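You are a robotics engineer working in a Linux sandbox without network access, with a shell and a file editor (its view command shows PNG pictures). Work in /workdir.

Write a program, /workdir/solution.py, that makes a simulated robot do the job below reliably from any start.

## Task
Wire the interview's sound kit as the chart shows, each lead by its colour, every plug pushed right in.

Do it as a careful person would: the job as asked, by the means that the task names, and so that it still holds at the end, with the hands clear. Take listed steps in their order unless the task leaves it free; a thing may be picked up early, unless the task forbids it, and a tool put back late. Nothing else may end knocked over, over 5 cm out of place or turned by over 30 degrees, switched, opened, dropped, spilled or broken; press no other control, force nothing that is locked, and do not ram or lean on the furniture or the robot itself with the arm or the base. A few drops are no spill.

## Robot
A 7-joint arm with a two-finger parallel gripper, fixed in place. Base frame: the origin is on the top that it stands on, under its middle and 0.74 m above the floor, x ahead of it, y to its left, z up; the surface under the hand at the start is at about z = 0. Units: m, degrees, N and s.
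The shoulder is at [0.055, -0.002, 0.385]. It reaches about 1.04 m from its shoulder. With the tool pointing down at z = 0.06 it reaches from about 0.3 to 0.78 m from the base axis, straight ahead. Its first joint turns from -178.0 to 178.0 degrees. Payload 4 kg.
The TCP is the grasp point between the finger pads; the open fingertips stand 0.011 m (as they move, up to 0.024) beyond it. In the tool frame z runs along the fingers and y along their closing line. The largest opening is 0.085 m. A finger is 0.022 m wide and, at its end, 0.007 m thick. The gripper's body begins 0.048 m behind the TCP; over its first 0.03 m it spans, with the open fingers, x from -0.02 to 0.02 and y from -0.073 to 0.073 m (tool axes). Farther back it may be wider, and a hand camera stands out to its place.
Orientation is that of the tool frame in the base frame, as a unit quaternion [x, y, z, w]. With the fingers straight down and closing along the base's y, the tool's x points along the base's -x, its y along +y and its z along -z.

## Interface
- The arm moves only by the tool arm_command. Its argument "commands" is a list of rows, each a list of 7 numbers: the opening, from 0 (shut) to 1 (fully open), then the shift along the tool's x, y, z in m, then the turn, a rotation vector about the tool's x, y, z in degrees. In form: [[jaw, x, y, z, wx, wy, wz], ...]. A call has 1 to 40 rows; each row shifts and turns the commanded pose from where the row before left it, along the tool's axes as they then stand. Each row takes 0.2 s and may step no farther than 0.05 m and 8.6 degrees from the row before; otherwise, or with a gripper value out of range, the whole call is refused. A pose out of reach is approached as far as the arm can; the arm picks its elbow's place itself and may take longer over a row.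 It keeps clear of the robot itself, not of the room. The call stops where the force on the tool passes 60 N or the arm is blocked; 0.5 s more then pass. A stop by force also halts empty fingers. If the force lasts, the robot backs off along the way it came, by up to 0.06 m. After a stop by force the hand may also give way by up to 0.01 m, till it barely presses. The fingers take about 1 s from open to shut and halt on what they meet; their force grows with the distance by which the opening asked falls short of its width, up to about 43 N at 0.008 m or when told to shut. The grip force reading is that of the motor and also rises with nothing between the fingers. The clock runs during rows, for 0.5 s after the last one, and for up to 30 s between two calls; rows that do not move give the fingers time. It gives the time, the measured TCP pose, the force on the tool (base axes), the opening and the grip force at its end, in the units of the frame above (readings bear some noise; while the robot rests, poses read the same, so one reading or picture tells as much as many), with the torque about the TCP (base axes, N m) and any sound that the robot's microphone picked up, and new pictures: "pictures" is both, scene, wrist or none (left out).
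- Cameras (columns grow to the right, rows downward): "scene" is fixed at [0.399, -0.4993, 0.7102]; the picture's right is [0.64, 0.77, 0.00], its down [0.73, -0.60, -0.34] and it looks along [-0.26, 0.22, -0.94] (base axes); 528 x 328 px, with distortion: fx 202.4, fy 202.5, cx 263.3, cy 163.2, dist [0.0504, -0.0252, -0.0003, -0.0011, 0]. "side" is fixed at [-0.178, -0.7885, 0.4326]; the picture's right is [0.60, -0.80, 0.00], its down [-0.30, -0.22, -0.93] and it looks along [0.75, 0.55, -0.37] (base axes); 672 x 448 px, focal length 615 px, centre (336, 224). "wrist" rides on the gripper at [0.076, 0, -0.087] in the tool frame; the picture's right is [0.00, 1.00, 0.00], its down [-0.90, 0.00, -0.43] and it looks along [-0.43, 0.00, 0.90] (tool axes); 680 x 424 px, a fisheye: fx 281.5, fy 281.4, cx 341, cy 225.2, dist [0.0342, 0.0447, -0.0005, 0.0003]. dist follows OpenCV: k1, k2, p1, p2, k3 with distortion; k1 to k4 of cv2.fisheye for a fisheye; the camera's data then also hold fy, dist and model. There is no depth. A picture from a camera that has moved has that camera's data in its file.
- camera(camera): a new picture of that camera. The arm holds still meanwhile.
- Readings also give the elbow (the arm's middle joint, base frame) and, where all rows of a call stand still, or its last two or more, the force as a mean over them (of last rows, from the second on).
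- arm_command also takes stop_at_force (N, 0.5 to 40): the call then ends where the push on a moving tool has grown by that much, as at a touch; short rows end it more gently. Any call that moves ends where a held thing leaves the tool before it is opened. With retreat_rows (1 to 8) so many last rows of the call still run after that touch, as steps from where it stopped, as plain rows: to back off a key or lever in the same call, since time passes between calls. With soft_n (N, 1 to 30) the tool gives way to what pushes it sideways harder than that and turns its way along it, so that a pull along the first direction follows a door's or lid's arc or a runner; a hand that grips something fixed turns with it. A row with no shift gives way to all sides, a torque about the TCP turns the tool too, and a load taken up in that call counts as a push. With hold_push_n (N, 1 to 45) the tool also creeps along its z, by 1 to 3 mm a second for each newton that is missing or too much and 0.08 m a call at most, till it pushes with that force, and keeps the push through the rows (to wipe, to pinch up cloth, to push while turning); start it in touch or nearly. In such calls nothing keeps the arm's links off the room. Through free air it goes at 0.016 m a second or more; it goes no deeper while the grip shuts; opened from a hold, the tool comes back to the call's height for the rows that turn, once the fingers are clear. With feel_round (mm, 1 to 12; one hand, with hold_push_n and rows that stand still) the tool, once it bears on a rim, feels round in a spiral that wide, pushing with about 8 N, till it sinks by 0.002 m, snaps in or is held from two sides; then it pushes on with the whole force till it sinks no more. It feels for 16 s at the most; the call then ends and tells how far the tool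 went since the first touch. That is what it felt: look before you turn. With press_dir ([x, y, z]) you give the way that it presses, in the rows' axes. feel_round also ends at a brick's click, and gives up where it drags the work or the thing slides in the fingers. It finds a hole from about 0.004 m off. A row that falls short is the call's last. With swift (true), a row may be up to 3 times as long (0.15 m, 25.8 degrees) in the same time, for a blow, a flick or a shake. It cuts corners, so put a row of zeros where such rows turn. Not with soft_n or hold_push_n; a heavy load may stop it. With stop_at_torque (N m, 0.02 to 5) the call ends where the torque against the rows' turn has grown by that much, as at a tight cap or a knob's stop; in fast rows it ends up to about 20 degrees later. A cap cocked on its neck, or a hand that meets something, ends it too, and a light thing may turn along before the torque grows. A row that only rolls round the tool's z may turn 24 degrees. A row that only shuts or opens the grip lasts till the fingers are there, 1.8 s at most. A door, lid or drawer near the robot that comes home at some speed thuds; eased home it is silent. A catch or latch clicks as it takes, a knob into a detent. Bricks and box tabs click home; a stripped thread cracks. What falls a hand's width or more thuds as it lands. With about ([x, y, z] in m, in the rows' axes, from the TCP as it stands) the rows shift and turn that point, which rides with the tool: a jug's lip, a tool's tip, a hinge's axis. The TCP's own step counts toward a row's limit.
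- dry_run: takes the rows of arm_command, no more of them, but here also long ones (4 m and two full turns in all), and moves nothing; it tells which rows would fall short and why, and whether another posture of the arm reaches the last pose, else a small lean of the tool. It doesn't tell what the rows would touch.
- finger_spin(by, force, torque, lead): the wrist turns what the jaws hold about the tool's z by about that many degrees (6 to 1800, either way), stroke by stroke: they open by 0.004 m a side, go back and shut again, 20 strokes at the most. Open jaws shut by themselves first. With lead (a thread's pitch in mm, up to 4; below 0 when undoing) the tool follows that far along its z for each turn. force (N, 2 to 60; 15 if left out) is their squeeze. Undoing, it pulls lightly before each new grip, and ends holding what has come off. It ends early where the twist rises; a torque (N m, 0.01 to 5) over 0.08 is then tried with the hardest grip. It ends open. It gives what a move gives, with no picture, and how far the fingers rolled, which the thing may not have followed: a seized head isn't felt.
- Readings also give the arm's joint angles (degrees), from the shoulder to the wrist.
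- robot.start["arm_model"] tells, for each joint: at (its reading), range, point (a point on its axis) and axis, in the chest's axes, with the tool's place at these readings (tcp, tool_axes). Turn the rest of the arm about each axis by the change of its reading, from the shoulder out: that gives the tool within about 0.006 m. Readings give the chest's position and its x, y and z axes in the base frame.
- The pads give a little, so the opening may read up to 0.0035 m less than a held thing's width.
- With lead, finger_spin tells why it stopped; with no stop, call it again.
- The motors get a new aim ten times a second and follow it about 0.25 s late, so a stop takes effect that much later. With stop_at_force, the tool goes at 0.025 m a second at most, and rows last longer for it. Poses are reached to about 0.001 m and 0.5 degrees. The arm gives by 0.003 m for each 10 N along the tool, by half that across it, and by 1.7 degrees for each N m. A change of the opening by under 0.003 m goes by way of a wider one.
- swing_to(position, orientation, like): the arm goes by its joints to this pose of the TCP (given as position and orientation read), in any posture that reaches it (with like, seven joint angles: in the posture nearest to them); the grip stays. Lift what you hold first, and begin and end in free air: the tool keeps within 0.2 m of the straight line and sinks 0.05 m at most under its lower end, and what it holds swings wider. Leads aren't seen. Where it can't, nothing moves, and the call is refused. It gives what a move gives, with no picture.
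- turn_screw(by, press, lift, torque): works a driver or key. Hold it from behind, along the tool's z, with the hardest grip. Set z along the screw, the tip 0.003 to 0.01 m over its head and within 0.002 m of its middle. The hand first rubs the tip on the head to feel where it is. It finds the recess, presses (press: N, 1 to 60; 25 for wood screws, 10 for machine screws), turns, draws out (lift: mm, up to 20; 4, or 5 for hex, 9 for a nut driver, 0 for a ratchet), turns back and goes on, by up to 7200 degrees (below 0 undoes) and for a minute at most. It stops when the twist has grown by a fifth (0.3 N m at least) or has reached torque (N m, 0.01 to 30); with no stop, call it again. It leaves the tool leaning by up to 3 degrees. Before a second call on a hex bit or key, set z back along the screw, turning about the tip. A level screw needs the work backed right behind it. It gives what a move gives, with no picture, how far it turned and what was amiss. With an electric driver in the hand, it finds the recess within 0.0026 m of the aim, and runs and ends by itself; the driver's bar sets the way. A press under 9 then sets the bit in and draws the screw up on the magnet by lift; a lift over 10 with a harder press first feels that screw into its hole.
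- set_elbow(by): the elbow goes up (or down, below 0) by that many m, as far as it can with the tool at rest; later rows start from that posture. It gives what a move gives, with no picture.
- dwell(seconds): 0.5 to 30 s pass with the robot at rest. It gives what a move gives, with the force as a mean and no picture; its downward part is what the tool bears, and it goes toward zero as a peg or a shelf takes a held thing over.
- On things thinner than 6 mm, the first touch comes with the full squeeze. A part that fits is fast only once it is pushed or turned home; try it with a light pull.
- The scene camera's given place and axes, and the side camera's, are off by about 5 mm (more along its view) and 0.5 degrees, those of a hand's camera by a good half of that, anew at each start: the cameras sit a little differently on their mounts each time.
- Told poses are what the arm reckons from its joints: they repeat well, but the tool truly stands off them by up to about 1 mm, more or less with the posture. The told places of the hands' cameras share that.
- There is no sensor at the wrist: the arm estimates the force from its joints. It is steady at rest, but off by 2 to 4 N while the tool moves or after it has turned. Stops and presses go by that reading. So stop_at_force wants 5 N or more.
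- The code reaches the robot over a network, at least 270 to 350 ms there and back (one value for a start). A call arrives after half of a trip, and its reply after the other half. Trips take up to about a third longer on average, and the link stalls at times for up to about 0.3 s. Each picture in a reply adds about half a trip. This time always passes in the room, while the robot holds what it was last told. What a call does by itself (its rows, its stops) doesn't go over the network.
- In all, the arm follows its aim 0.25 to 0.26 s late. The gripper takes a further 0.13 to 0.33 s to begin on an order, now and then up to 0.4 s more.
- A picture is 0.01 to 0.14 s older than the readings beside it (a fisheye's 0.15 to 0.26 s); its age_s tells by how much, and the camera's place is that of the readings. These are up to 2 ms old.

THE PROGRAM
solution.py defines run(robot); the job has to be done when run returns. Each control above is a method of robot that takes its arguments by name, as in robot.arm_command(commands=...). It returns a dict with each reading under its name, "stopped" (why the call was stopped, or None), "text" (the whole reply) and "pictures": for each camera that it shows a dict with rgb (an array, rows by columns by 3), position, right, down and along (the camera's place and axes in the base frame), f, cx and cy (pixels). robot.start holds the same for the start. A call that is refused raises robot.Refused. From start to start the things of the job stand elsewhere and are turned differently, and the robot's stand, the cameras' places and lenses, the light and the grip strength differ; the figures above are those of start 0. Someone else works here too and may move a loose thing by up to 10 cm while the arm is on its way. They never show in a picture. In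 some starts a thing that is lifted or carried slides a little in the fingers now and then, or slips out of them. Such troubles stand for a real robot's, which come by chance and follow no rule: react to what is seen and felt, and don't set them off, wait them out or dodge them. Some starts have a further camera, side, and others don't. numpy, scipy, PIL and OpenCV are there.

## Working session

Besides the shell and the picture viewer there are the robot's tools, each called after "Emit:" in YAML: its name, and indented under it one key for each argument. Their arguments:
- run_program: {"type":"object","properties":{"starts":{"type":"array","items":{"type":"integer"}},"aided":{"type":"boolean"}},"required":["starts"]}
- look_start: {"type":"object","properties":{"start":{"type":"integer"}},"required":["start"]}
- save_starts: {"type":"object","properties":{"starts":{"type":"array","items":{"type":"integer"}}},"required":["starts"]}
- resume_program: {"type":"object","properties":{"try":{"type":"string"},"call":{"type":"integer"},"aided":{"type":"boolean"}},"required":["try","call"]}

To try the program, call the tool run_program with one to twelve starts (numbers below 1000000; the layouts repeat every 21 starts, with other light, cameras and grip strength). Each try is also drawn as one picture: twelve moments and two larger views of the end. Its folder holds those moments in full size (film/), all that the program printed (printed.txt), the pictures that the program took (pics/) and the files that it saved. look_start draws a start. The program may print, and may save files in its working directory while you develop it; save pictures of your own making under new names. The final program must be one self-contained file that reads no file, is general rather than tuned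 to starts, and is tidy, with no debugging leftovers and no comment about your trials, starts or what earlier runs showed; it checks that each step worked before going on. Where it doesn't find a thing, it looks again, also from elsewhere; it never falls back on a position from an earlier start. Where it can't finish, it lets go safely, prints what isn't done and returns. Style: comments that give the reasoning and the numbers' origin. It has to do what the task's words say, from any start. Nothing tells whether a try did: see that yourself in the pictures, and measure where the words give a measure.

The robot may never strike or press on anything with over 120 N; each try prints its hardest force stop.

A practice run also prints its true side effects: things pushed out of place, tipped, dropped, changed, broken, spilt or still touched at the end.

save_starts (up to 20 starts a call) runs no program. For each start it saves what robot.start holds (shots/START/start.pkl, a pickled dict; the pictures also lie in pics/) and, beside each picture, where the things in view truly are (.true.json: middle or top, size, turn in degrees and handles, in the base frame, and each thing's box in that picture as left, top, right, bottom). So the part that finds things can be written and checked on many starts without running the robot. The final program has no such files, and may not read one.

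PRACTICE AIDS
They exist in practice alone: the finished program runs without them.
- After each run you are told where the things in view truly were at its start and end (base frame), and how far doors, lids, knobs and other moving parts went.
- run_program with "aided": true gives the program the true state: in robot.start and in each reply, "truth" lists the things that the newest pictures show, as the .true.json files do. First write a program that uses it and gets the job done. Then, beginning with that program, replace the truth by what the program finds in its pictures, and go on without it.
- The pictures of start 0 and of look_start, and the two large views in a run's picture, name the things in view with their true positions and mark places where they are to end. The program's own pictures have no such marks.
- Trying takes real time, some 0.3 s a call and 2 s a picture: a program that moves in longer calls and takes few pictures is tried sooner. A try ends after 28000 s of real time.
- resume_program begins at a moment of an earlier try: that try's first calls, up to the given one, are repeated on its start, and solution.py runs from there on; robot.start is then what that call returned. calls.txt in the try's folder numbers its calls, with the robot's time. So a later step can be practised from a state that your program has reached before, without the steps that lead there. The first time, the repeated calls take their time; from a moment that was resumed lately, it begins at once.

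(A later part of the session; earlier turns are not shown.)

```bash
cd /workdir && wc -l src/*.py && cat src/p0_geometry.py src/p1_arm.py
```

```text
  174 src/p0_geometry.py
  191 src/p1_arm.py
  202 src/p2_kit.py
  208 src/p3_leads.py
  192 src/p4_plan.py
  259 src/p5_act.py
 1226 total
"""Wire the interview's sound kit as its chart shows.

The six devices stand in one straight row with their sockets to the front.  The program
finds that row, calibrates the hand camera on its sockets, and then takes the leads in the
chart's order: it looks for a plug, grips it from above, pushes it into its socket and
checks that it is home.  Plugs that lie awkwardly are first moved to a better place.

Lengths are in m, angles in degrees, forces in N.  Once the row is found, everything is
reckoned in the kit's frame: the origin is on the table under the middle of the mixer's
sockets, x runs along the row from host to speaker, y points into the sockets, z up.
"""
import itertools
from collections import Counter, namedtuple

import cv2
import numpy as np
from scipy.ndimage import maximum_filter
from scipy.optimize import least_squares
from scipy.spatial import KDTree
from scipy.spatial.transform import Rotation
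def note(*a):  #DBG
    with open('log.txt', 'a') as f, np.printoptions(precision=4, suppress=True, linewidth=200):  #DBG
        print(*[round(float(x), 4) if isinstance(x, (float, np.floating)) else x for x in a], file=f)  #DBG

# ---------------------------------------------------------------------------- the kit

# Sizes of the kit, measured in rectified pictures of the hand camera.
SOCKET_HEIGHT = 0.038
SOCKET_X = {'HOST OUT': -0.260, 'GUEST OUT': -0.160, 'MIXER MIC A': -0.072,
            'MIXER MIC B': -0.024, 'MIXER POWER': 0.024, 'MIXER OUT': 0.072,
            'BATTERY POWER': 0.160, 'RECORDER IN': 0.249, 'RECORDER OUT': 0.301,
            'SPEAKER IN': 0.400}

# The chart, row by row, with each lead's plugs: radius of the body, radius and length of
# the pin (6.35 mm jack, 5.5 mm power plug, 3.5 mm jack).
Lead = namedtuple('Lead', 'colour sockets radius pin_radius pin_length')
CHART = (Lead('red', ('HOST OUT', 'MIXER MIC A'), 0.007, 0.0032, 0.030),
         Lead('yellow', ('GUEST OUT', 'MIXER MIC B'), 0.007, 0.0032, 0.030),
         Lead('black', ('MIXER POWER', 'BATTERY POWER'), 0.006, 0.0027, 0.010),
         Lead('blue', ('MIXER OUT', 'RECORDER IN'), 0.006, 0.0018, 0.014),
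         Lead('green', ('RECORDER OUT', 'SPEAKER IN'), 0.006, 0.0018, 0.014))
LEAD_OF = {name: lead for lead in CHART for name in lead.sockets}

# Backward from a plug's shoulder (where the pin begins): the metal collar, the coloured
# body and the tapered boot end at these distances.
COLLAR_END, BODY_END, BOOT_END = 0.0025, 0.030, 0.041
CABLE_RADIUS, CABLE_LENGTH = 0.002, 0.34

# Boxes as (lowest corner, highest corner).
MIXER = ((-0.100, 0.001, 0), (0.100, 0.122, 0.070))
RECORDER = ((0.220, 0.001, 0), (0.330, 0.100, 0.070))
DEVICES = (((-0.297, 0.001, 0), (-0.223, 0.072, 0.070)),    # host
           ((-0.197, 0.001, 0), (-0.123, 0.072, 0.070)),    # guest
           MIXER,
           ((0.123, 0.001, 0), (0.197, 0.090, 0.070)),      # battery
           RECORDER,
           ((0.355, 0.001, 0), (0.445, 0.090, 0.152)))      # speaker
OBSTACLES = np.array(DEVICES + (
    ((-0.297, 0.050, 0), (-0.123, 0.072, 0.150)),           # the two aerials
    ((-0.090, 0.035, 0), (0.090, 0.110, 0.092)),            # the mixer's knobs
    ((-0.300, 0.140, 0), (0.300, 0.400, 0.270))))           # the chart
TABLE_FRONT = -0.31

X, Y, UP = np.eye(3)


def socket_place(name):
    return np.array([SOCKET_X[name], 0, SOCKET_HEIGHT])


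# --------------------------------------------------------------------------- geometry

def unit(vector):
    return vector / np.linalg.norm(vector, axis=-1, keepdims=True)


def turn(axis, degrees):
    return Rotation.from_rotvec(np.radians(degrees) * axis).as_matrix()


def ahead(heading):
    """The level direction of a heading: 0 is into the sockets, anticlockwise counts up."""
    return np.array([-np.sin(np.radians(heading)), np.cos(np.radians(heading)), 0])


def heading_of(direction):
    return np.degrees(np.arctan2(-direction[0], direction[1]))


def wrap(degrees):
    return (degrees + 180) % 360 - 180


def steps(first, last, step):
    return np.arange(first, last + step / 2, step)


def grid(origin, across, along, across_range, along_range, step):
    """Points of a plane, as an array of rows (along) by columns (across) by 3."""
    a, b = np.meshgrid(steps(*across_range, step), steps(*along_range, step))
    return origin + a[..., None] * across + b[..., None] * along


def box_points(box, step):
    """Points spread over a box's surface."""
    axes = [np.linspace(low, high, int((high - low) / step) + 2) for low, high in zip(*box)]
    points = np.stack(np.meshgrid(*axes), -1).reshape(-1, 3)
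    return points[(np.isclose(points, box[0]) | np.isclose(points, box[1])).any(1)]


def level_distance(points, others):
    """For each point, how far the nearest of the others is as seen from above."""
    return KDTree(others[:, :2]).query(points[..., :2])[0]


class Attitude(namedtuple('Attitude', 'heading pitch roll')):
    """How the hand stands over a level plug that points along heading.

    The fingers close across the plug and the camera is on the cable's side, from where it
    sees pin and socket between the fingers.  With pitch the hand leans back over the
    cable; with roll it leans to the left, about the plug.
    """

    UPRIGHT = np.column_stack([-Y, -X, -UP])

    @classmethod
    def of(cls, axes):
        heading, roll, pitch = Rotation.from_matrix(axes @ cls.UPRIGHT.T).as_euler('ZYX', degrees=True)
        return cls(heading, pitch, -roll)

    def axes(self):
        angles = [self.heading, -self.roll, self.pitch]
        return Rotation.from_euler('ZYX', angles, degrees=True).as_matrix() @ self.UPRIGHT


class Plug(namedtuple('Plug', 'lead shoulder heading')):
    """A level plug, placed by the middle of its shoulder."""

    def at(self, forward):
        """The point on its axis that far ahead of the shoulder."""
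        return self.shoulder + forward * ahead(self.heading)

    @property
    def tip(self):
        return self.at(self.lead.pin_length)

    @property
    def middle(self):
        return self.at(-BODY_END / 2)

    @property
    def tail(self):
        return self.at(-BOOT_END)

    def radius_at(self, forward):
        ends = [-BOOT_END - 0.001, -BOOT_END, -BODY_END - 1e-4, -BODY_END, 0, 1e-4]
        return np.interp(forward, ends, [CABLE_RADIUS, 0.0027, 0.004, self.lead.radius,
                                         self.lead.radius, self.lead.pin_radius])

    def local(self, points):
        """How far the points lie ahead of the shoulder, and how far to a side."""
        offsets = (points - self.shoulder) @ turn(UP, self.heading)
        return offsets[:, 1], abs(offsets[:, 0])

    def surface(self):
        right = ahead(self.heading - 90)
        return np.array([self.at(forward) + self.radius_at(forward) * side
                         for forward in steps(-BOOT_END, self.lead.pin_length, 0.002)
                         for side in (right, -right, UP, -UP)])


def plug_in(name):
    """The plug that is home in this socket."""
    return Plug(LEAD_OF[name], socket_place(name), 0)
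# --------------------------------------------------------------------------- the hand

FULL_GAP = 0.085
PAD_HALF_WIDTH, PAD_THICKNESS, PAD_LENGTH = 0.011, 0.007, 0.038
CAMERA_MOUNT = np.array([0.076, 0, -0.087])
# From the arm's model: the wrist lies 0.31 behind the TCP, and with the elbow some 20
# degrees short of either of its ends it is 0.724 or 0.28 from the shoulder.
WRIST_BEHIND_TCP, LONGEST_REACH, SHORTEST_REACH = 0.31, 0.724, 0.28
SHOULDER = np.array([0.06, 0, 0.385])


def fingertip(gap):
    """How far the fingertips stand beyond the TCP: they swing on links 0.057 long, which
    gives the 0.011 (open) and 0.024 (shut) of the robot's description."""
    return np.sqrt(0.057 ** 2 - (gap / 2 - 0.006) ** 2) - 0.033


def finger_boxes(gap):
    """Pad, back and linkage of each finger, and the knuckles, in the tool frame."""
    half, tip = gap / 2, fingertip(gap)
    one_side = (((-PAD_HALF_WIDTH, half, tip - PAD_LENGTH),
                 (PAD_HALF_WIDTH, half + PAD_THICKNESS, tip)),
                ((-0.008, half, tip - PAD_LENGTH), (0.008, half + 0.016, tip - 0.008)),
                ((-0.020, half, -0.050), (0.020, half + 0.034, tip - 0.034)),
                ((-0.020, 0, -0.100), (0.020, 0.075, -0.040)))
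    return one_side + tuple(((x0, -y1, z0), (x1, -y0, z1))
                            for (x0, y0, z0), (x1, y1, z1) in one_side)


def hand_points():
    """Points on the half-shut hand in the tool frame.  Its outline is taken from side
    views, with 0.005 to spare for all but the fingers."""
    boxes = (((-0.061, -0.025, -0.123), (-0.030, 0.025, -0.077)),    # block on its front
             ((0.040, -0.025, -0.130), (0.105, 0.025, -0.075)),      # hand camera
             ((0.030, -0.051, -0.175), (0.087, 0.051, -0.131)))      # housing above that
    points = [box_points(box, 0.012) for box in finger_boxes(0.024) + boxes]
    angles = np.radians(steps(0, 345, 15))
    for z in steps(-0.22, -0.10, 0.015):
        radius = 0.043 if z > -0.14 else 0.052
        points.append(np.column_stack([radius * np.cos(angles), radius * np.sin(angles),
                                       np.full(len(angles), z)]))
    return np.vstack(points)


HAND = hand_points()


def hand_is_clear(position, attitude):
    """Whether the hand keeps off the devices and the chart."""
    points = (HAND @ attitude.axes().T + position)[:, None]
    inside = (points > OBSTACLES[:, 0] - 0.002) & (points < OBSTACLES[:, 1] + 0.002)
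    return not inside.all(-1).any()


class Arm:
    """Moves and looks in the working frame: first the base's, later the kit's."""

    def __init__(self, robot):
        self.robot = robot
        self.reply = robot.start
        self.origin, self.yaw = np.zeros(3), 0.0
        self.camera_offset = np.zeros(6)
        self.opening = FULL_GAP
        # Rows count from the pose that the robot was last told, not from where it is, so
        # that pose is kept here as position and attitude.
        self.aim = np.r_[self.position, Attitude.of(self.axes)]

    def shift_frame(self, origin, yaw):
        """Take a new working frame, given in the present one."""
        self.origin = self.origin + turn(UP, self.yaw) @ origin
        self.yaw += yaw
        self.aim[:3] = (self.aim[:3] - origin) @ turn(UP, yaw)
        self.aim[3] -= yaw

    def from_base(self, point):
        return (np.asarray(point) - self.origin) @ turn(UP, self.yaw)

    @property
    def position(self):
        return self.from_base(self.reply['position'])

    @property
    def axes(self):
        return turn(UP, -self.yaw) @ Rotation.from_quat(self.reply['orientation']).as_matrix()

    @property
    def gap(self):
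        return self.reply['finger_gap']

    def heard(self, sound):
        return sound in str(self.reply.get('heard', ''))

    def wrist(self, position, attitude):
        """From the shoulder to the wrist."""
        return position - WRIST_BEHIND_TCP * attitude.axes()[:, 2] - self.from_base(SHOULDER)

    def last_joint(self, position, attitude):
        """About where the last joint stands: at 0 the camera is on the far side."""
        return attitude.heading + wrap(180 - heading_of(self.wrist(position, attitude)))

    def reaches(self, position, attitude):
        """The last joint turns 250 degrees either way."""
        return (SHORTEST_REACH < np.linalg.norm(self.wrist(position, attitude)) < LONGEST_REACH
                and abs(self.last_joint(position, attitude)) < 235)

    def can_stand(self, position, attitude):
        return self.reaches(position, attitude) and hand_is_clear(position, attitude)

    def within_reach(self, position, attitude):
        """The attitude, rolled as far as it takes to reach that position."""
        rolled = (attitude._replace(roll=attitude.roll + more) for more in steps(0, 30, 2))
        return next((one for one in rolled if self.reaches(position, one)), attitude)

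    def send(self, rows, **options):
        """Send rows, given without their opening; True if they ran to their end."""
        rows = [[self.opening / FULL_GAP, *map(float, row)] for row in rows]
        for first in range(0, len(rows), 40):
            self.reply = self.robot.arm_command(commands=rows[first:first + 40],
                                                pictures='none', **options)
            note('   cmd', len(rows), options or '', 't', self.reply['clock'], np.round(self.position * 1e3, 1), np.round(Attitude.of(self.axes), 1), self.reply['contact_force'], self.gap, (self.reply['stopped'] or '')[:90], self.reply.get('heard', ''))  #DBG
            if self.reply['stopped']:
                return False
        return True

    def travel(self, *stations, step=0.03, touching=False, **options):
        """Go straight from one (position, attitude) to the next, step metres a row; True
        if nothing stopped the tool.  touching says that something may hold it back."""
        aims = [self.aim]
        for position, attitude in stations:
            change = np.r_[position, attitude or aims[-1][3:]] - aims[-1]
            count = int(max(np.linalg.norm(change[:3]) / step, abs(change[3:]).sum() / 7)) + 1
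            aims += list(aims[-1] + np.outer(np.arange(1, count + 1) / count, change))
        poses = [(aim[:3], Attitude(*aim[3:]).axes()) for aim in aims]
        rows = [np.r_[(p1 - p0) @ r0, Rotation.from_matrix(r0.T @ r1).as_rotvec(degrees=True)]
                for (p0, r0), (p1, r1) in zip(poses, poses[1:])]
        arrived = self.send(rows + [np.zeros(6)], **options)
        # A stop leaves the robot aiming where it is.  In free air a small miss is half the
        # arm's scatter and half an error of this reckoning.
        miss = np.r_[self.position - aims[-1][:3], wrap(Attitude.of(self.axes) - aims[-1][3:])]
        if not arrived:
            miss[3] = self.heading_near(aims) - aims[-1][3]
        share = 1 if not arrived else 0 if touching else 0.5 if abs(miss[:3]).max() < 0.002 else 1
        self.aim = aims[-1] + share * miss
        return arrived

    def heading_near(self, aims):
        """The tool's heading, counted as along these aims."""
        heading = Attitude.of(self.axes).heading
        nearest = min((aim[3] for aim in aims), key=lambda other: abs(wrap(heading - other)))
        return nearest + wrap(heading - nearest)

    def move(self, position, attitude=None, **options):
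        return self.travel((position, attitude), **options)

    def swing(self, position, attitude):
        """Go there by the joints, ending with the elbow up."""
        frame = turn(UP, self.yaw)
        target = self.origin + frame @ position
        like = [wrap(heading_of(target) + 90), 35, 0, 90, 0, 55, wrap(self.last_joint(position, attitude))]
        self.reply = self.robot.swing_to(
            position=target.tolist(), like=[float(angle) for angle in like],
            orientation=Rotation.from_matrix(frame @ attitude.axes()).as_quat().tolist())
        note('   swing', np.round(like), self.reply['joint angles'], self.reply['stopped'])  #DBG
        self.aim = np.r_[self.position, Attitude.of(self.axes)]

    def set_opening(self, opening):
        self.opening = opening
        self.send([np.zeros(6)] * 2)

    def picture(self, camera):
        picture = dict(self.robot.camera(camera=camera)['pictures'][camera])
        if camera == 'wrist':
            # Its told place is up to 0.002 off the told TCP, and it is the TCP that has to
            # meet what the pictures show.
            tool = Rotation.from_quat(self.reply['orientation'])
            picture['position'] = self.reply['position'] + tool.apply(CAMERA_MOUNT)
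        return picture

    def view_of(self, picture):
        axes = np.array([picture['right'], picture['down'], picture['along']])
        return View(picture, self.from_base(picture['position']), axes @ turn(UP, self.yaw))

    def look(self):
        view = self.view_of(self.picture('wrist')).shifted(self.camera_offset)
        dump(view, self)  #DBG
        return TableView(view, self.position, self.axes, self.gap)
def dump(view, arm):  #DBG
    import pickle  #DBG
    arm.looks = getattr(arm, 'looks', 0) + 1  #DBG
    note('   look', arm.looks)  #DBG
    pickle.dump((view.picture, view.position, view.axes, arm.position, arm.axes, arm.gap, arm.origin, arm.yaw), open(f'look{arm.looks:03d}.pkl', 'wb'))  #DBG
```

```bash
cd /workdir && cat src/p4_plan.py src/p5_act.py
```

```text
# --------------------------------------------------------------------------- planning

# Held this far behind its shoulder, a plug that is home leaves the pads 0.005 off the nut.
HOLD = -0.016
TABLE_MARGIN = 0.0006
HOVER = 0.05


class Grasp(namedtuple('Grasp', 'plug forward skew pitch roll spare')):
    """A grip on a lying plug, or on its cable, forward of the shoulder.  skew turns the
    hand against the plug; spare is the room on either side between it and the open pads."""

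    @property
    def attitude(self):
        return Attitude(self.plug.heading + self.skew, self.pitch, self.roll)

    @property
    def width(self):
        under_pads = self.forward + np.linspace(-PAD_HALF_WIDTH, PAD_HALF_WIDTH, 5)
        return 2 * self.plug.radius_at(under_pads).max()

    @property
    def opening(self):
        skew = np.radians(self.skew)
        return (self.width + 2 * PAD_HALF_WIDTH * abs(np.sin(skew))) / abs(np.cos(skew)) + 2 * self.spare

    @property
    def position(self):
        """The TCP at which the shut fingers' lowest corner is just off the table."""
        axes = self.attitude.axes()
        corner = np.array([PAD_HALF_WIDTH, self.width / 2 + PAD_THICKNESS, fingertip(self.width)])
        height = TABLE_MARGIN + corner @ abs(axes[2])
        point = self.plug.at(self.forward)
        return point + axes[:, 2] * (height - point[2]) / axes[2, 2]

    @property
    def hover(self):
        return self.position - HOVER * self.attitude.axes()[:, 2]

    def meets(self, points):
        """Which points the hand, coming down along its fingers, takes between the pads,
        lands on with them, or brushes with what is farther up."""
        x, y, z = ((points - self.position) @ self.attitude.axes()).T
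        x, outward, up = abs(x), abs(y) - self.opening / 2, fingertip(self.opening) - z
        in_line = x < PAD_HALF_WIDTH + 0.002
        between = in_line & (outward < -0.001)
        under = in_line & ~between & (outward < PAD_THICKNESS + 0.001)
        brushed = ((in_line & (outward < 0.018) & (up > 0.007))
                   | ((x < 0.022) & (outward < 0.037) & (up > 0.032)))
        return between, under, brushed & ~between & ~under


def nearby(points, plug):
    return points[np.linalg.norm(points - plug.middle, axis=1) < 0.12]


def insertion_attitude(arm, pitch, name):
    """The least rolled attitude in which a plug gripped with this pitch goes home."""
    for roll in sorted(steps(-10, 44, 2), key=abs):
        attitude = Attitude(0, pitch, roll)
        position = plug_in(name).at(HOLD) - fingertip(0.012) * attitude.axes()[:, 2]
        if (arm.can_stand(position, attitude) and arm.reaches(position + [0, -0.06, 0.03], attitude)):
            return attitude
    return None


def clean_grasp(arm, scene, plug, name):
    """(cost, grasp) that takes the plug alone and lets it be put into that socket, or None.

    The less the hand leans, the more of the pads bears on the plug.
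    """
    points = nearby(np.vstack([scene.foreign_to(plug), scene.cables[plug.lead.colour]]), plug)
    forward, aside = plug.local(points)
    # What lies under a plug tilts it, and what lies over it would be lifted along.
    crossing = (forward > -BOOT_END + 0.004) & (forward < plug.lead.pin_length + 0.001)
    if (crossing & (aside < plug.radius_at(forward) + 0.005)).sum() > 2:
        return None
    pitches = [pitch for pitch in (12, 18, 24, 30) if insertion_attitude(arm, pitch, name)]
    choices = sorted((pitch / 100 + abs(roll) / 40 + 0.1 * (spare < 0.004), pitch, roll, spare)
                     for pitch in pitches for roll in (0, 4, -4, 8, -8, 12) for spare in (0.004, 0.0025))
    for cost, pitch, roll, spare in choices:
        grasp = Grasp(plug, HOLD, 0, pitch, roll, spare)
        between, under, brushed = grasp.meets(points)
        if ((between | under).sum() <= 2 and not np.any(grasp.meets(scene.fixed))
                and arm.can_stand(grasp.position, grasp.attitude)):
            return cost + 0.2 * brushed.any(), grasp
    return None


def any_grasp(arm, scene, plug, shunned=()):
    """(cost, grasp) that is good enough to move the plug along the table, or None.

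    A cable that hangs over the place may come between the fingers: it springs back when
    they let go.  Grips at the shunned distances from the shoulder count as worse.
    """
    foreign, own = nearby(scene.foreign_to(plug), plug), nearby(scene.cables[plug.lead.colour], plug)
    places = {HOLD: 0, -0.028: 0.1, -0.043: 0.3, -0.058: 0.5, -0.075: 0.7}
    if plug.lead.pin_length > 2 * PAD_HALF_WIDTH:
        places[0.016] = 0.3
    choices = sorted((cost + (forward in shunned) + abs(pitch - 8) / 100 + abs(roll) / 40
                      + min(abs(skew), 40) / 100, forward, skew, pitch, roll)
                     for forward, cost in places.items()
                     for skew in (0, 35, -35, -np.copysign(180, plug.heading))
                     for pitch in (8, 0, 20, 32, 44, -12, -24, -36) for roll in (0, 8, -8, 14, 19))
    best = None
    for cost, *choice in choices:
        grasp = Grasp(plug, *choice, 0.003)
        if best and cost > best[0]:
            break
        # The lower finger lands first, and the upper one still has to get below the middle.
        if (grasp.width / 2 + PAD_THICKNESS) * np.sin(np.radians(abs(grasp.roll))) > grasp.width / 2 - 0.001:
            continue
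        if not arm.reaches(grasp.position, grasp.attitude) or np.any(grasp.meets(scene.fixed)):
            continue
        between, under, _ = grasp.meets(foreign)
        own_between, own_under, _ = grasp.meets(own)
        if grasp.forward < -BOOT_END - 0.005 and not own_between.any():
            continue
        low = foreign[:, 2] < 0.012
        cost += (min(((between | under) & low).sum() + own_under.sum(), 20) / 10
                 + min((under & ~low).sum(), 20) / 50 + 0.2 * between.any())
        if (not best or cost < best[0]) and hand_is_clear(grasp.position, grasp.attitude):
            best = (cost, grasp)
    return best


def cable_course(plug, mate):
    """About where the stiff cable runs between two plugs: a curve of its length that
    leaves both in line.  Without a mate, only its straight beginning is known."""
    if mate is None:
        return np.array([plug.at(-back) for back in steps(0, 0.13, 0.005)])
    t = np.linspace(0, 1, 60)[:, None]
    curves = [(1 - t) ** 3 * plug.tail + 3 * (1 - t) ** 2 * t * plug.at(-BOOT_END - handle)
              + 3 * (1 - t) * t ** 2 * mate.at(-BOOT_END - handle) + t ** 3 * mate.tail
              for handle in steps(0.02, 0.26, 0.02)]
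    curve = min(curves, key=lambda one: abs(np.linalg.norm(np.diff(one, axis=0), axis=1).sum() - CABLE_LENGTH))
    return np.vstack([plug.shoulder, plug.middle, curve])


Insertion = namedtuple('Insertion', 'cost grasp name course covered')


def insertions(arm, scene):
    """All insertions that can be done now, each with the plugs that its cable would cover."""
    options = []
    for plug in scene.plugs:
        mate = scene.mate_of(plug)
        for name in scene.free_sockets(plug.lead):
            found = clean_grasp(arm, scene, plug, name)
            if not found:
                continue
            cost, grasp = found
            start, end = plug.middle[0], SOCKET_X[name]
            cost += 2 * abs(end - start)
            course = cable_course(plug_in(name), mate)
            if len(scene.free_sockets(plug.lead)) == 2:
                # Rather finish a lead than begin one, and keep its loop free of twists.
                cost += 0.3
                if mate:
                    cost += 0.5 * ((start < mate.middle[0]) != (name == plug.lead.sockets[0]))
                    cost += 0.5 * (min(start, end) < mate.middle[0] < max(start, end))
            # Near the mate the course is the mate's own cable.
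            covered = [other for other in scene.plugs if other is not plug and level_distance(
                np.array([other.middle, other.tip]), course[:len(course) // 3 if other is mate else None]).min() < 0.018]
            options.append(Insertion(cost + len(covered), grasp, name, course, covered))
    return options


def better_place(arm, scene, grasp, keep_off=None):
    """The same grasp with its plug at a near place that is free, within easy reach and
    off the points keep_off; None if there is none."""
    plug, mate = grasp.plug, scene.mate_of(grasp.plug)
    heading = plug.heading - np.clip(plug.heading, -50, 50)
    middles = grid(plug.middle * [1, 0, 1], X, Y, (-0.21, 0.21), (-0.165, -0.075), 0.01).reshape(-1, 3)
    lengthwise = middles[:, None] + np.outer([-0.025, -0.01, 0.005, 0.02], ahead(heading))
    taken = np.vstack([scene.foreign_to(plug)] + ([] if keep_off is None else [keep_off]))
    room = level_distance(lengthwise, taken).min(1) if len(taken) else np.ones(len(middles))
    way = np.linalg.norm(middles - plug.middle, axis=1)
    own = [SOCKET_X[name] for name in scene.free_sockets(plug.lead)]
    others = [x for name, x in SOCKET_X.items() if name not in scene.seated and x not in own]
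    costs = (4 * way + 100 * np.maximum(0.03 - room, 0) + 2 * abs(middles[:, :1] - own).min(1)
             + 0.15 * (abs(middles[:, :1] - others) < 0.02).any(1) + 5 * (way < 0.025))
    if mate and mate.shoulder[2] > 0.02:
        # The cable must stay slack, or it would pull the other plug out.
        costs += 10 * (np.linalg.norm(lengthwise[:, 0] - mate.tail, axis=1) > 0.75 * CABLE_LENGTH)
    for index in np.argsort(costs):
        there = Plug(plug.lead, middles[index] + ahead(heading) * BODY_END / 2, heading)
        next_grasp, placed = Grasp(there, HOLD, 0, 12, 12, 0), grasp._replace(plug=there)
        if (arm.reaches(next_grasp.position + 0.015 * X, next_grasp.attitude)
                and arm.can_stand(placed.position, placed.attitude) and not np.any(placed.meets(scene.fixed))):
            return placed
    return None
# ----------------------------------------------------------------------------- acting

# The arm's force reading wanders by up to 4 N on the move; a push of 12 N is a real one,
# and still well short of the 20 N that pull a plug out of its socket.
GUARD = 12
# A plug goes over its socket's catch at 11 to 15 N.
SEATING_FORCE = 24
# A carried plug passes over those that are home, and with the grip this far in front of
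# the row the hand clears the devices whichever way it is turned.
CARRY_HEIGHT, CARRY_LINE = 0.065, -0.085
# The smallest pin finds its hole from 0.0013 off: rings of aims 0.0018 apart leave no gaps.
POKES = [np.zeros(3)] + [radius * turn(Y, angle) @ UP for radius, step in ((0.0018, 60), (0.0035, 30))
                         for angle in sorted(steps(-180, 180 - step, step), key=lambda a: -abs(np.cos(np.radians(a))))]


def let_go(arm, opening):
    """Open and draw the fingers back along themselves."""
    arm.move(arm.position, touching=True)
    arm.set_opening(opening)
    away = arm.position - HOVER * arm.axes[:, 2]
    arm.travel((away, None), (np.r_[away[:2], max(away[2], 0.15)], None), step=0.02)


def take(arm, grasp):
    """Look at the plug from close by and grip it; returns the grasp as it was made, or
    None if the plug is no longer there or the fingers did not get it."""
    arm.opening = grasp.opening
    above = np.r_[grasp.hover[:2], 0.16]
    arm.travel((above, arm.within_reach(above, grasp.attitude)), (grasp.hover, grasp.attitude))
    plug, misfit = fit_plug([arm.look()], grasp.plug)
    note('hover', misfit, (plug.shoulder - grasp.plug.shoulder) * 1e3, plug.heading - grasp.plug.heading, (arm.position - grasp.hover) * 1e3)  #DBG
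    if (misfit > 0.5 or np.linalg.norm(plug.middle - grasp.plug.middle) > 0.007
            or np.linalg.norm(arm.position - grasp.hover) > 0.005):
        let_go(arm, grasp.opening)
        return None
    grasp = grasp._replace(plug=plug)
    arm.travel((grasp.hover, grasp.attitude), (grasp.position, None), step=0.005, touching=True, stop_at_force=GUARD)
    if arm.position[2] < grasp.position[2] + 0.005:
        arm.set_opening(0)
        note('grip', grasp.width, arm.gap, (arm.position - grasp.position) * 1e3)  #DBG
        if arm.gap > 0.0005:
            return grasp
    let_go(arm, grasp.opening)
    return None


def holds(arm, grasp):
    """Whether the plug, and nothing besides, is between the fingers."""
    return abs(arm.gap - grasp.width) < 0.0012


def put_down(arm, grasp, height):
    """Carry what is held, that much over the table, to the grasp's place and let go."""
    level = grasp.position[2] + height
    stations = [(np.r_[arm.position[:2], max(level, arm.position[2])], None),
                (np.r_[grasp.position[:2], level], grasp.attitude), (grasp.position + 0.001 * UP, None)]
    arm.travel(*stations, step=0.005, touching=True, stop_at_force=GUARD)
    let_go(arm, grasp.opening)


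class HeldPlug:
    """A plug in the fingers, and what the hand does with it at a socket."""

    def __init__(self, arm, plug, name, attitude):
        self.arm, self.name, self.attitude = arm, name, attitude
        # The pads centre the plug and turn it parallel to themselves.
        self.tip_in_tool = (plug.tip - arm.position) @ arm.axes * [1, 0, 1]
        self.home = plug.lead.pin_length

    @property
    def tip(self):
        """Where the pin's tip is, from the socket's mouth."""
        return self.arm.position + self.arm.axes @ self.tip_in_tool - socket_place(self.name)

    def station(self, tip):
        return socket_place(self.name) + tip - self.attitude.axes() @ self.tip_in_tool, self.attitude

    def carry(self):
        """Bring the pin before its socket; True if nothing held it up."""
        start, before = self.arm.position, self.station(-0.008 * Y)[0]
        height = before[2] + CARRY_HEIGHT - SOCKET_HEIGHT
        lifted = start - self.arm.axes[:, 2] * 0.02
        return self.arm.travel((lifted, None), (np.array([lifted[0], min(lifted[1], CARRY_LINE), height]), None),
                               (np.array([before[0], CARRY_LINE, height]), self.attitude),
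                               (before, None), step=0.006, stop_at_force=GUARD)

    def find_hole(self, first_aim):
        """Poke at the socket until the pin goes in; True if it did.

        The arm gives about 0.001 for each newton, so an aim 0.008 deep bears but lightly
        on the rim.  Straight pokes, unlike rubbing, do not turn the plug in the fingers.
        """
        for offset in POKES:
            aim = first_aim + offset
            self.arm.travel(self.station(np.array([self.tip[0], -0.004, self.tip[2]])), self.station(aim - 0.004 * Y))
            if self.arm.gap < 0.008:
                break
            self.arm.travel(self.station(aim - 0.004 * Y), self.station(aim + 0.008 * Y),
                            step=0.003, touching=True, stop_at_force=GUARD + 4)
            note('poke', aim * 1e3, np.round(self.tip * 1e3, 1))  #DBG
            if self.tip[1] > 0.004 or self.arm.heard('snap'):
                return True
        return False

    def push_home(self):
        """Push until the plug is over its catch; True if it snapped in or holds fast."""
        snapped = self.arm.heard('snap')
        for force in (SEATING_FORCE, SEATING_FORCE + 10):
            line = self.tip * [1, 0, 1]
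            self.arm.travel(self.station(line + self.tip[1] * Y), self.station(line + (self.home + 0.001 * force) * Y),
                            step=0.003, touching=True, stop_at_force=force)
            snapped = snapped or self.arm.heard('snap')
            note('push', force, np.round(self.tip * 1e3, 1), snapped)  #DBG
            if snapped:
                return True
        # Without the sound, a light pull tells.
        self.arm.travel(self.station(line + (self.home - 0.007) * Y), step=0.002, touching=True)
        note('pull', np.round(self.tip * 1e3, 1))  #DBG
        return abs(self.tip[1] - self.home) < 0.002

    def withdraw(self):
        self.arm.travel(self.station(self.tip * [1, 0, 1] - 0.03 * Y), step=0.005)


class Job:
    """Takes the steps one by one, each from a fresh look at the table."""

    def __init__(self, arm):
        self.arm = arm
        self.seated = set()
        # Where the holes turned out to be: the next pin is aimed at their median.
        self.hole_offsets = [np.zeros(3)]
        # For each colour since its last success: failed tries, and where it was gripped to be moved.
        self.failures = Counter()
        self.shifts = {colour: [] for colour in COLOURS}

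    def insert(self, grasp, name):
        arm = self.arm
        grasp = take(arm, grasp)
        if not grasp:
            return False
        if not holds(arm, grasp):
            let_go(arm, grasp.opening)
            return False
        held = HeldPlug(arm, grasp.plug, name, insertion_attitude(arm, grasp.pitch, name))
        arm.look()  #DBG
        if held.carry() and holds(arm, grasp):
            arm.look()  #DBG
            if held.find_hole(np.median(self.hole_offsets, 0)):
                offset = held.tip * [1, 0, 1]
                if held.push_home():
                    self.hole_offsets.append(offset)
                    let_go(arm, grasp.opening)
                    return True
            held.withdraw()
        # The plug has shifted in the fingers or something is in its way: lay it back, to be
        # gripped afresh.
        if arm.gap > 0.002:
            put_down(arm, grasp, CARRY_HEIGHT)
        else:
            let_go(arm, grasp.opening)
        return False

    def shift(self, scene, plugs, keep_off=None):
        """Move one of these plugs to a better place; False if none can be gripped."""
        options = [any_grasp(self.arm, scene, plug, self.shifts[plug.lead.colour][1:]) for plug in plugs]
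        options = [(cost + 0.5 * len(self.shifts[grasp.plug.lead.colour]), grasp) for cost, grasp in filter(None, options)]
        for _, grasp in sorted(options, key=lambda option: option[0]):
            placed = better_place(self.arm, scene, grasp, keep_off)
            if placed:
                note('SHIFT', grasp.plug.lead.colour, round(_, 2), grasp.plug.middle, grasp[1:], '->', placed.plug.middle, placed.plug.heading)  #DBG
                self.shifts[grasp.plug.lead.colour].append(grasp.forward)
                self.failures[grasp.plug.lead.colour] = 0
                if take(self.arm, grasp):
                    put_down(self.arm, placed, 0.016)
                return True
        return False

    def step(self, scene):
        """Do the most promising thing; False if there is nothing to be done."""
        # After two failures at one place, a plug is tried at another.
        options = [option for option in insertions(self.arm, scene) if self.failures[option.grasp.plug.lead.colour] < 2]
        note('SCENE', [(p.lead.colour, *np.round(p.middle[:2] * 1e3).astype(int).tolist(), round(p.heading)) for p in scene.plugs])  #DBG
        note('   options', [(o.grasp.plug.lead.colour, round(o.grasp.plug.middle[0] * 1e3), o.name, round(float(o.cost), 2)) for o in sorted(options, key=lambda o: o.cost)[:6]])  #DBG
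        if not options:
            return self.shift(scene, scene.plugs)
        best = min(options, key=lambda option: option.cost)
        in_the_way = [plug for plug in best.covered if len(self.shifts[plug.lead.colour]) < 2]
        if self.shift(scene, in_the_way, best.course):
            return True
        colour = best.grasp.plug.lead.colour
        note('INSERT', best.name, best.grasp.plug.middle, best.grasp[1:])  #DBG
        if self.insert(best.grasp, best.name):
            self.seated.add(best.name)
            self.failures[colour], self.shifts[colour] = 0, []
        else:
            note('FAILED', best.name)  #DBG
            self.failures[colour] += 1
        return True

    def inspect(self):
        """Look at the row from straight above, push home what stands out and forget what
        has come out; True if every plug that was put in is home."""
        views = look_along(self.arm, SURVEY_STATIONS * [1, 0, 1])
        all_home = True
        for name in sorted(self.seated, key=SOCKET_X.get):
            plug, misfit = fit_plug(views, plug_in(name))
            note('inspect', name, misfit, (plug.shoulder - socket_place(name)) * 1e3, plug.heading)  #DBG
            if misfit > 0.5 or abs(plug.shoulder[0] - SOCKET_X[name]) > 0.005:
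                self.seated.remove(name)
                all_home = False
            elif plug.shoulder[1] < -0.0025:
                self.push_again(name, plug.shoulder[1])
                all_home = False
        return all_home

    def push_again(self, name, standing_out):
        arm, plug = self.arm, plug_in(name)
        plug = plug._replace(shoulder=plug.at(standing_out))
        attitude = next(filter(None, (insertion_attitude(arm, pitch, name) for pitch in (12, 18, 24, 30))))
        along = attitude.axes()[:, 2]
        position = plug.at(HOLD) - (fingertip(0.012) - 0.002) * along
        arm.opening = opening = 2 * plug.lead.radius + 0.008
        arm.travel((position - 0.14 * along, attitude), (position - 0.03 * along, None))
        if arm.move(position, step=0.005, stop_at_force=GUARD):
            arm.set_opening(0)
            HeldPlug(arm, plug, name, attitude).push_home()
        let_go(arm, opening)

    def work(self):
        """True once all plugs have been seen to be home."""
        idle = 0
        for _ in range(60):
            if len(self.seated) == len(SOCKET_X):
                if self.inspect():
                    return True
                continue
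            # When a survey has led nowhere, the next is made from other places.
            stations = SURVEY_STATIONS + [(0, 0, 0), (0.06, 0.04, -0.03), (-0.06, -0.06, 0.03)][idle % 3]
            idle = 0 if self.step(Scene(look_along(self.arm, stations), self.seated)) else idle + 1
            if idle == 6:
                break
        return False


def run(robot):
    arm = Arm(robot)
    job = Job(arm)
    try:
        if not find_kit(arm):
            print('Not done: the sound kit was not found.')
            return
        done = job.work()
    except robot.Refused as refusal:
        print('The robot refused a move:', refusal)
        let_go(arm, max(arm.opening, 0.03))
        done = False
    missing = [f'{LEAD_OF[name].colour} into {name}' for name in SOCKET_X if name not in job.seated]
    print('All ten plugs are home.' if done else f'Not done: {", ".join(missing) or "a plug is not fully home"}.')
```

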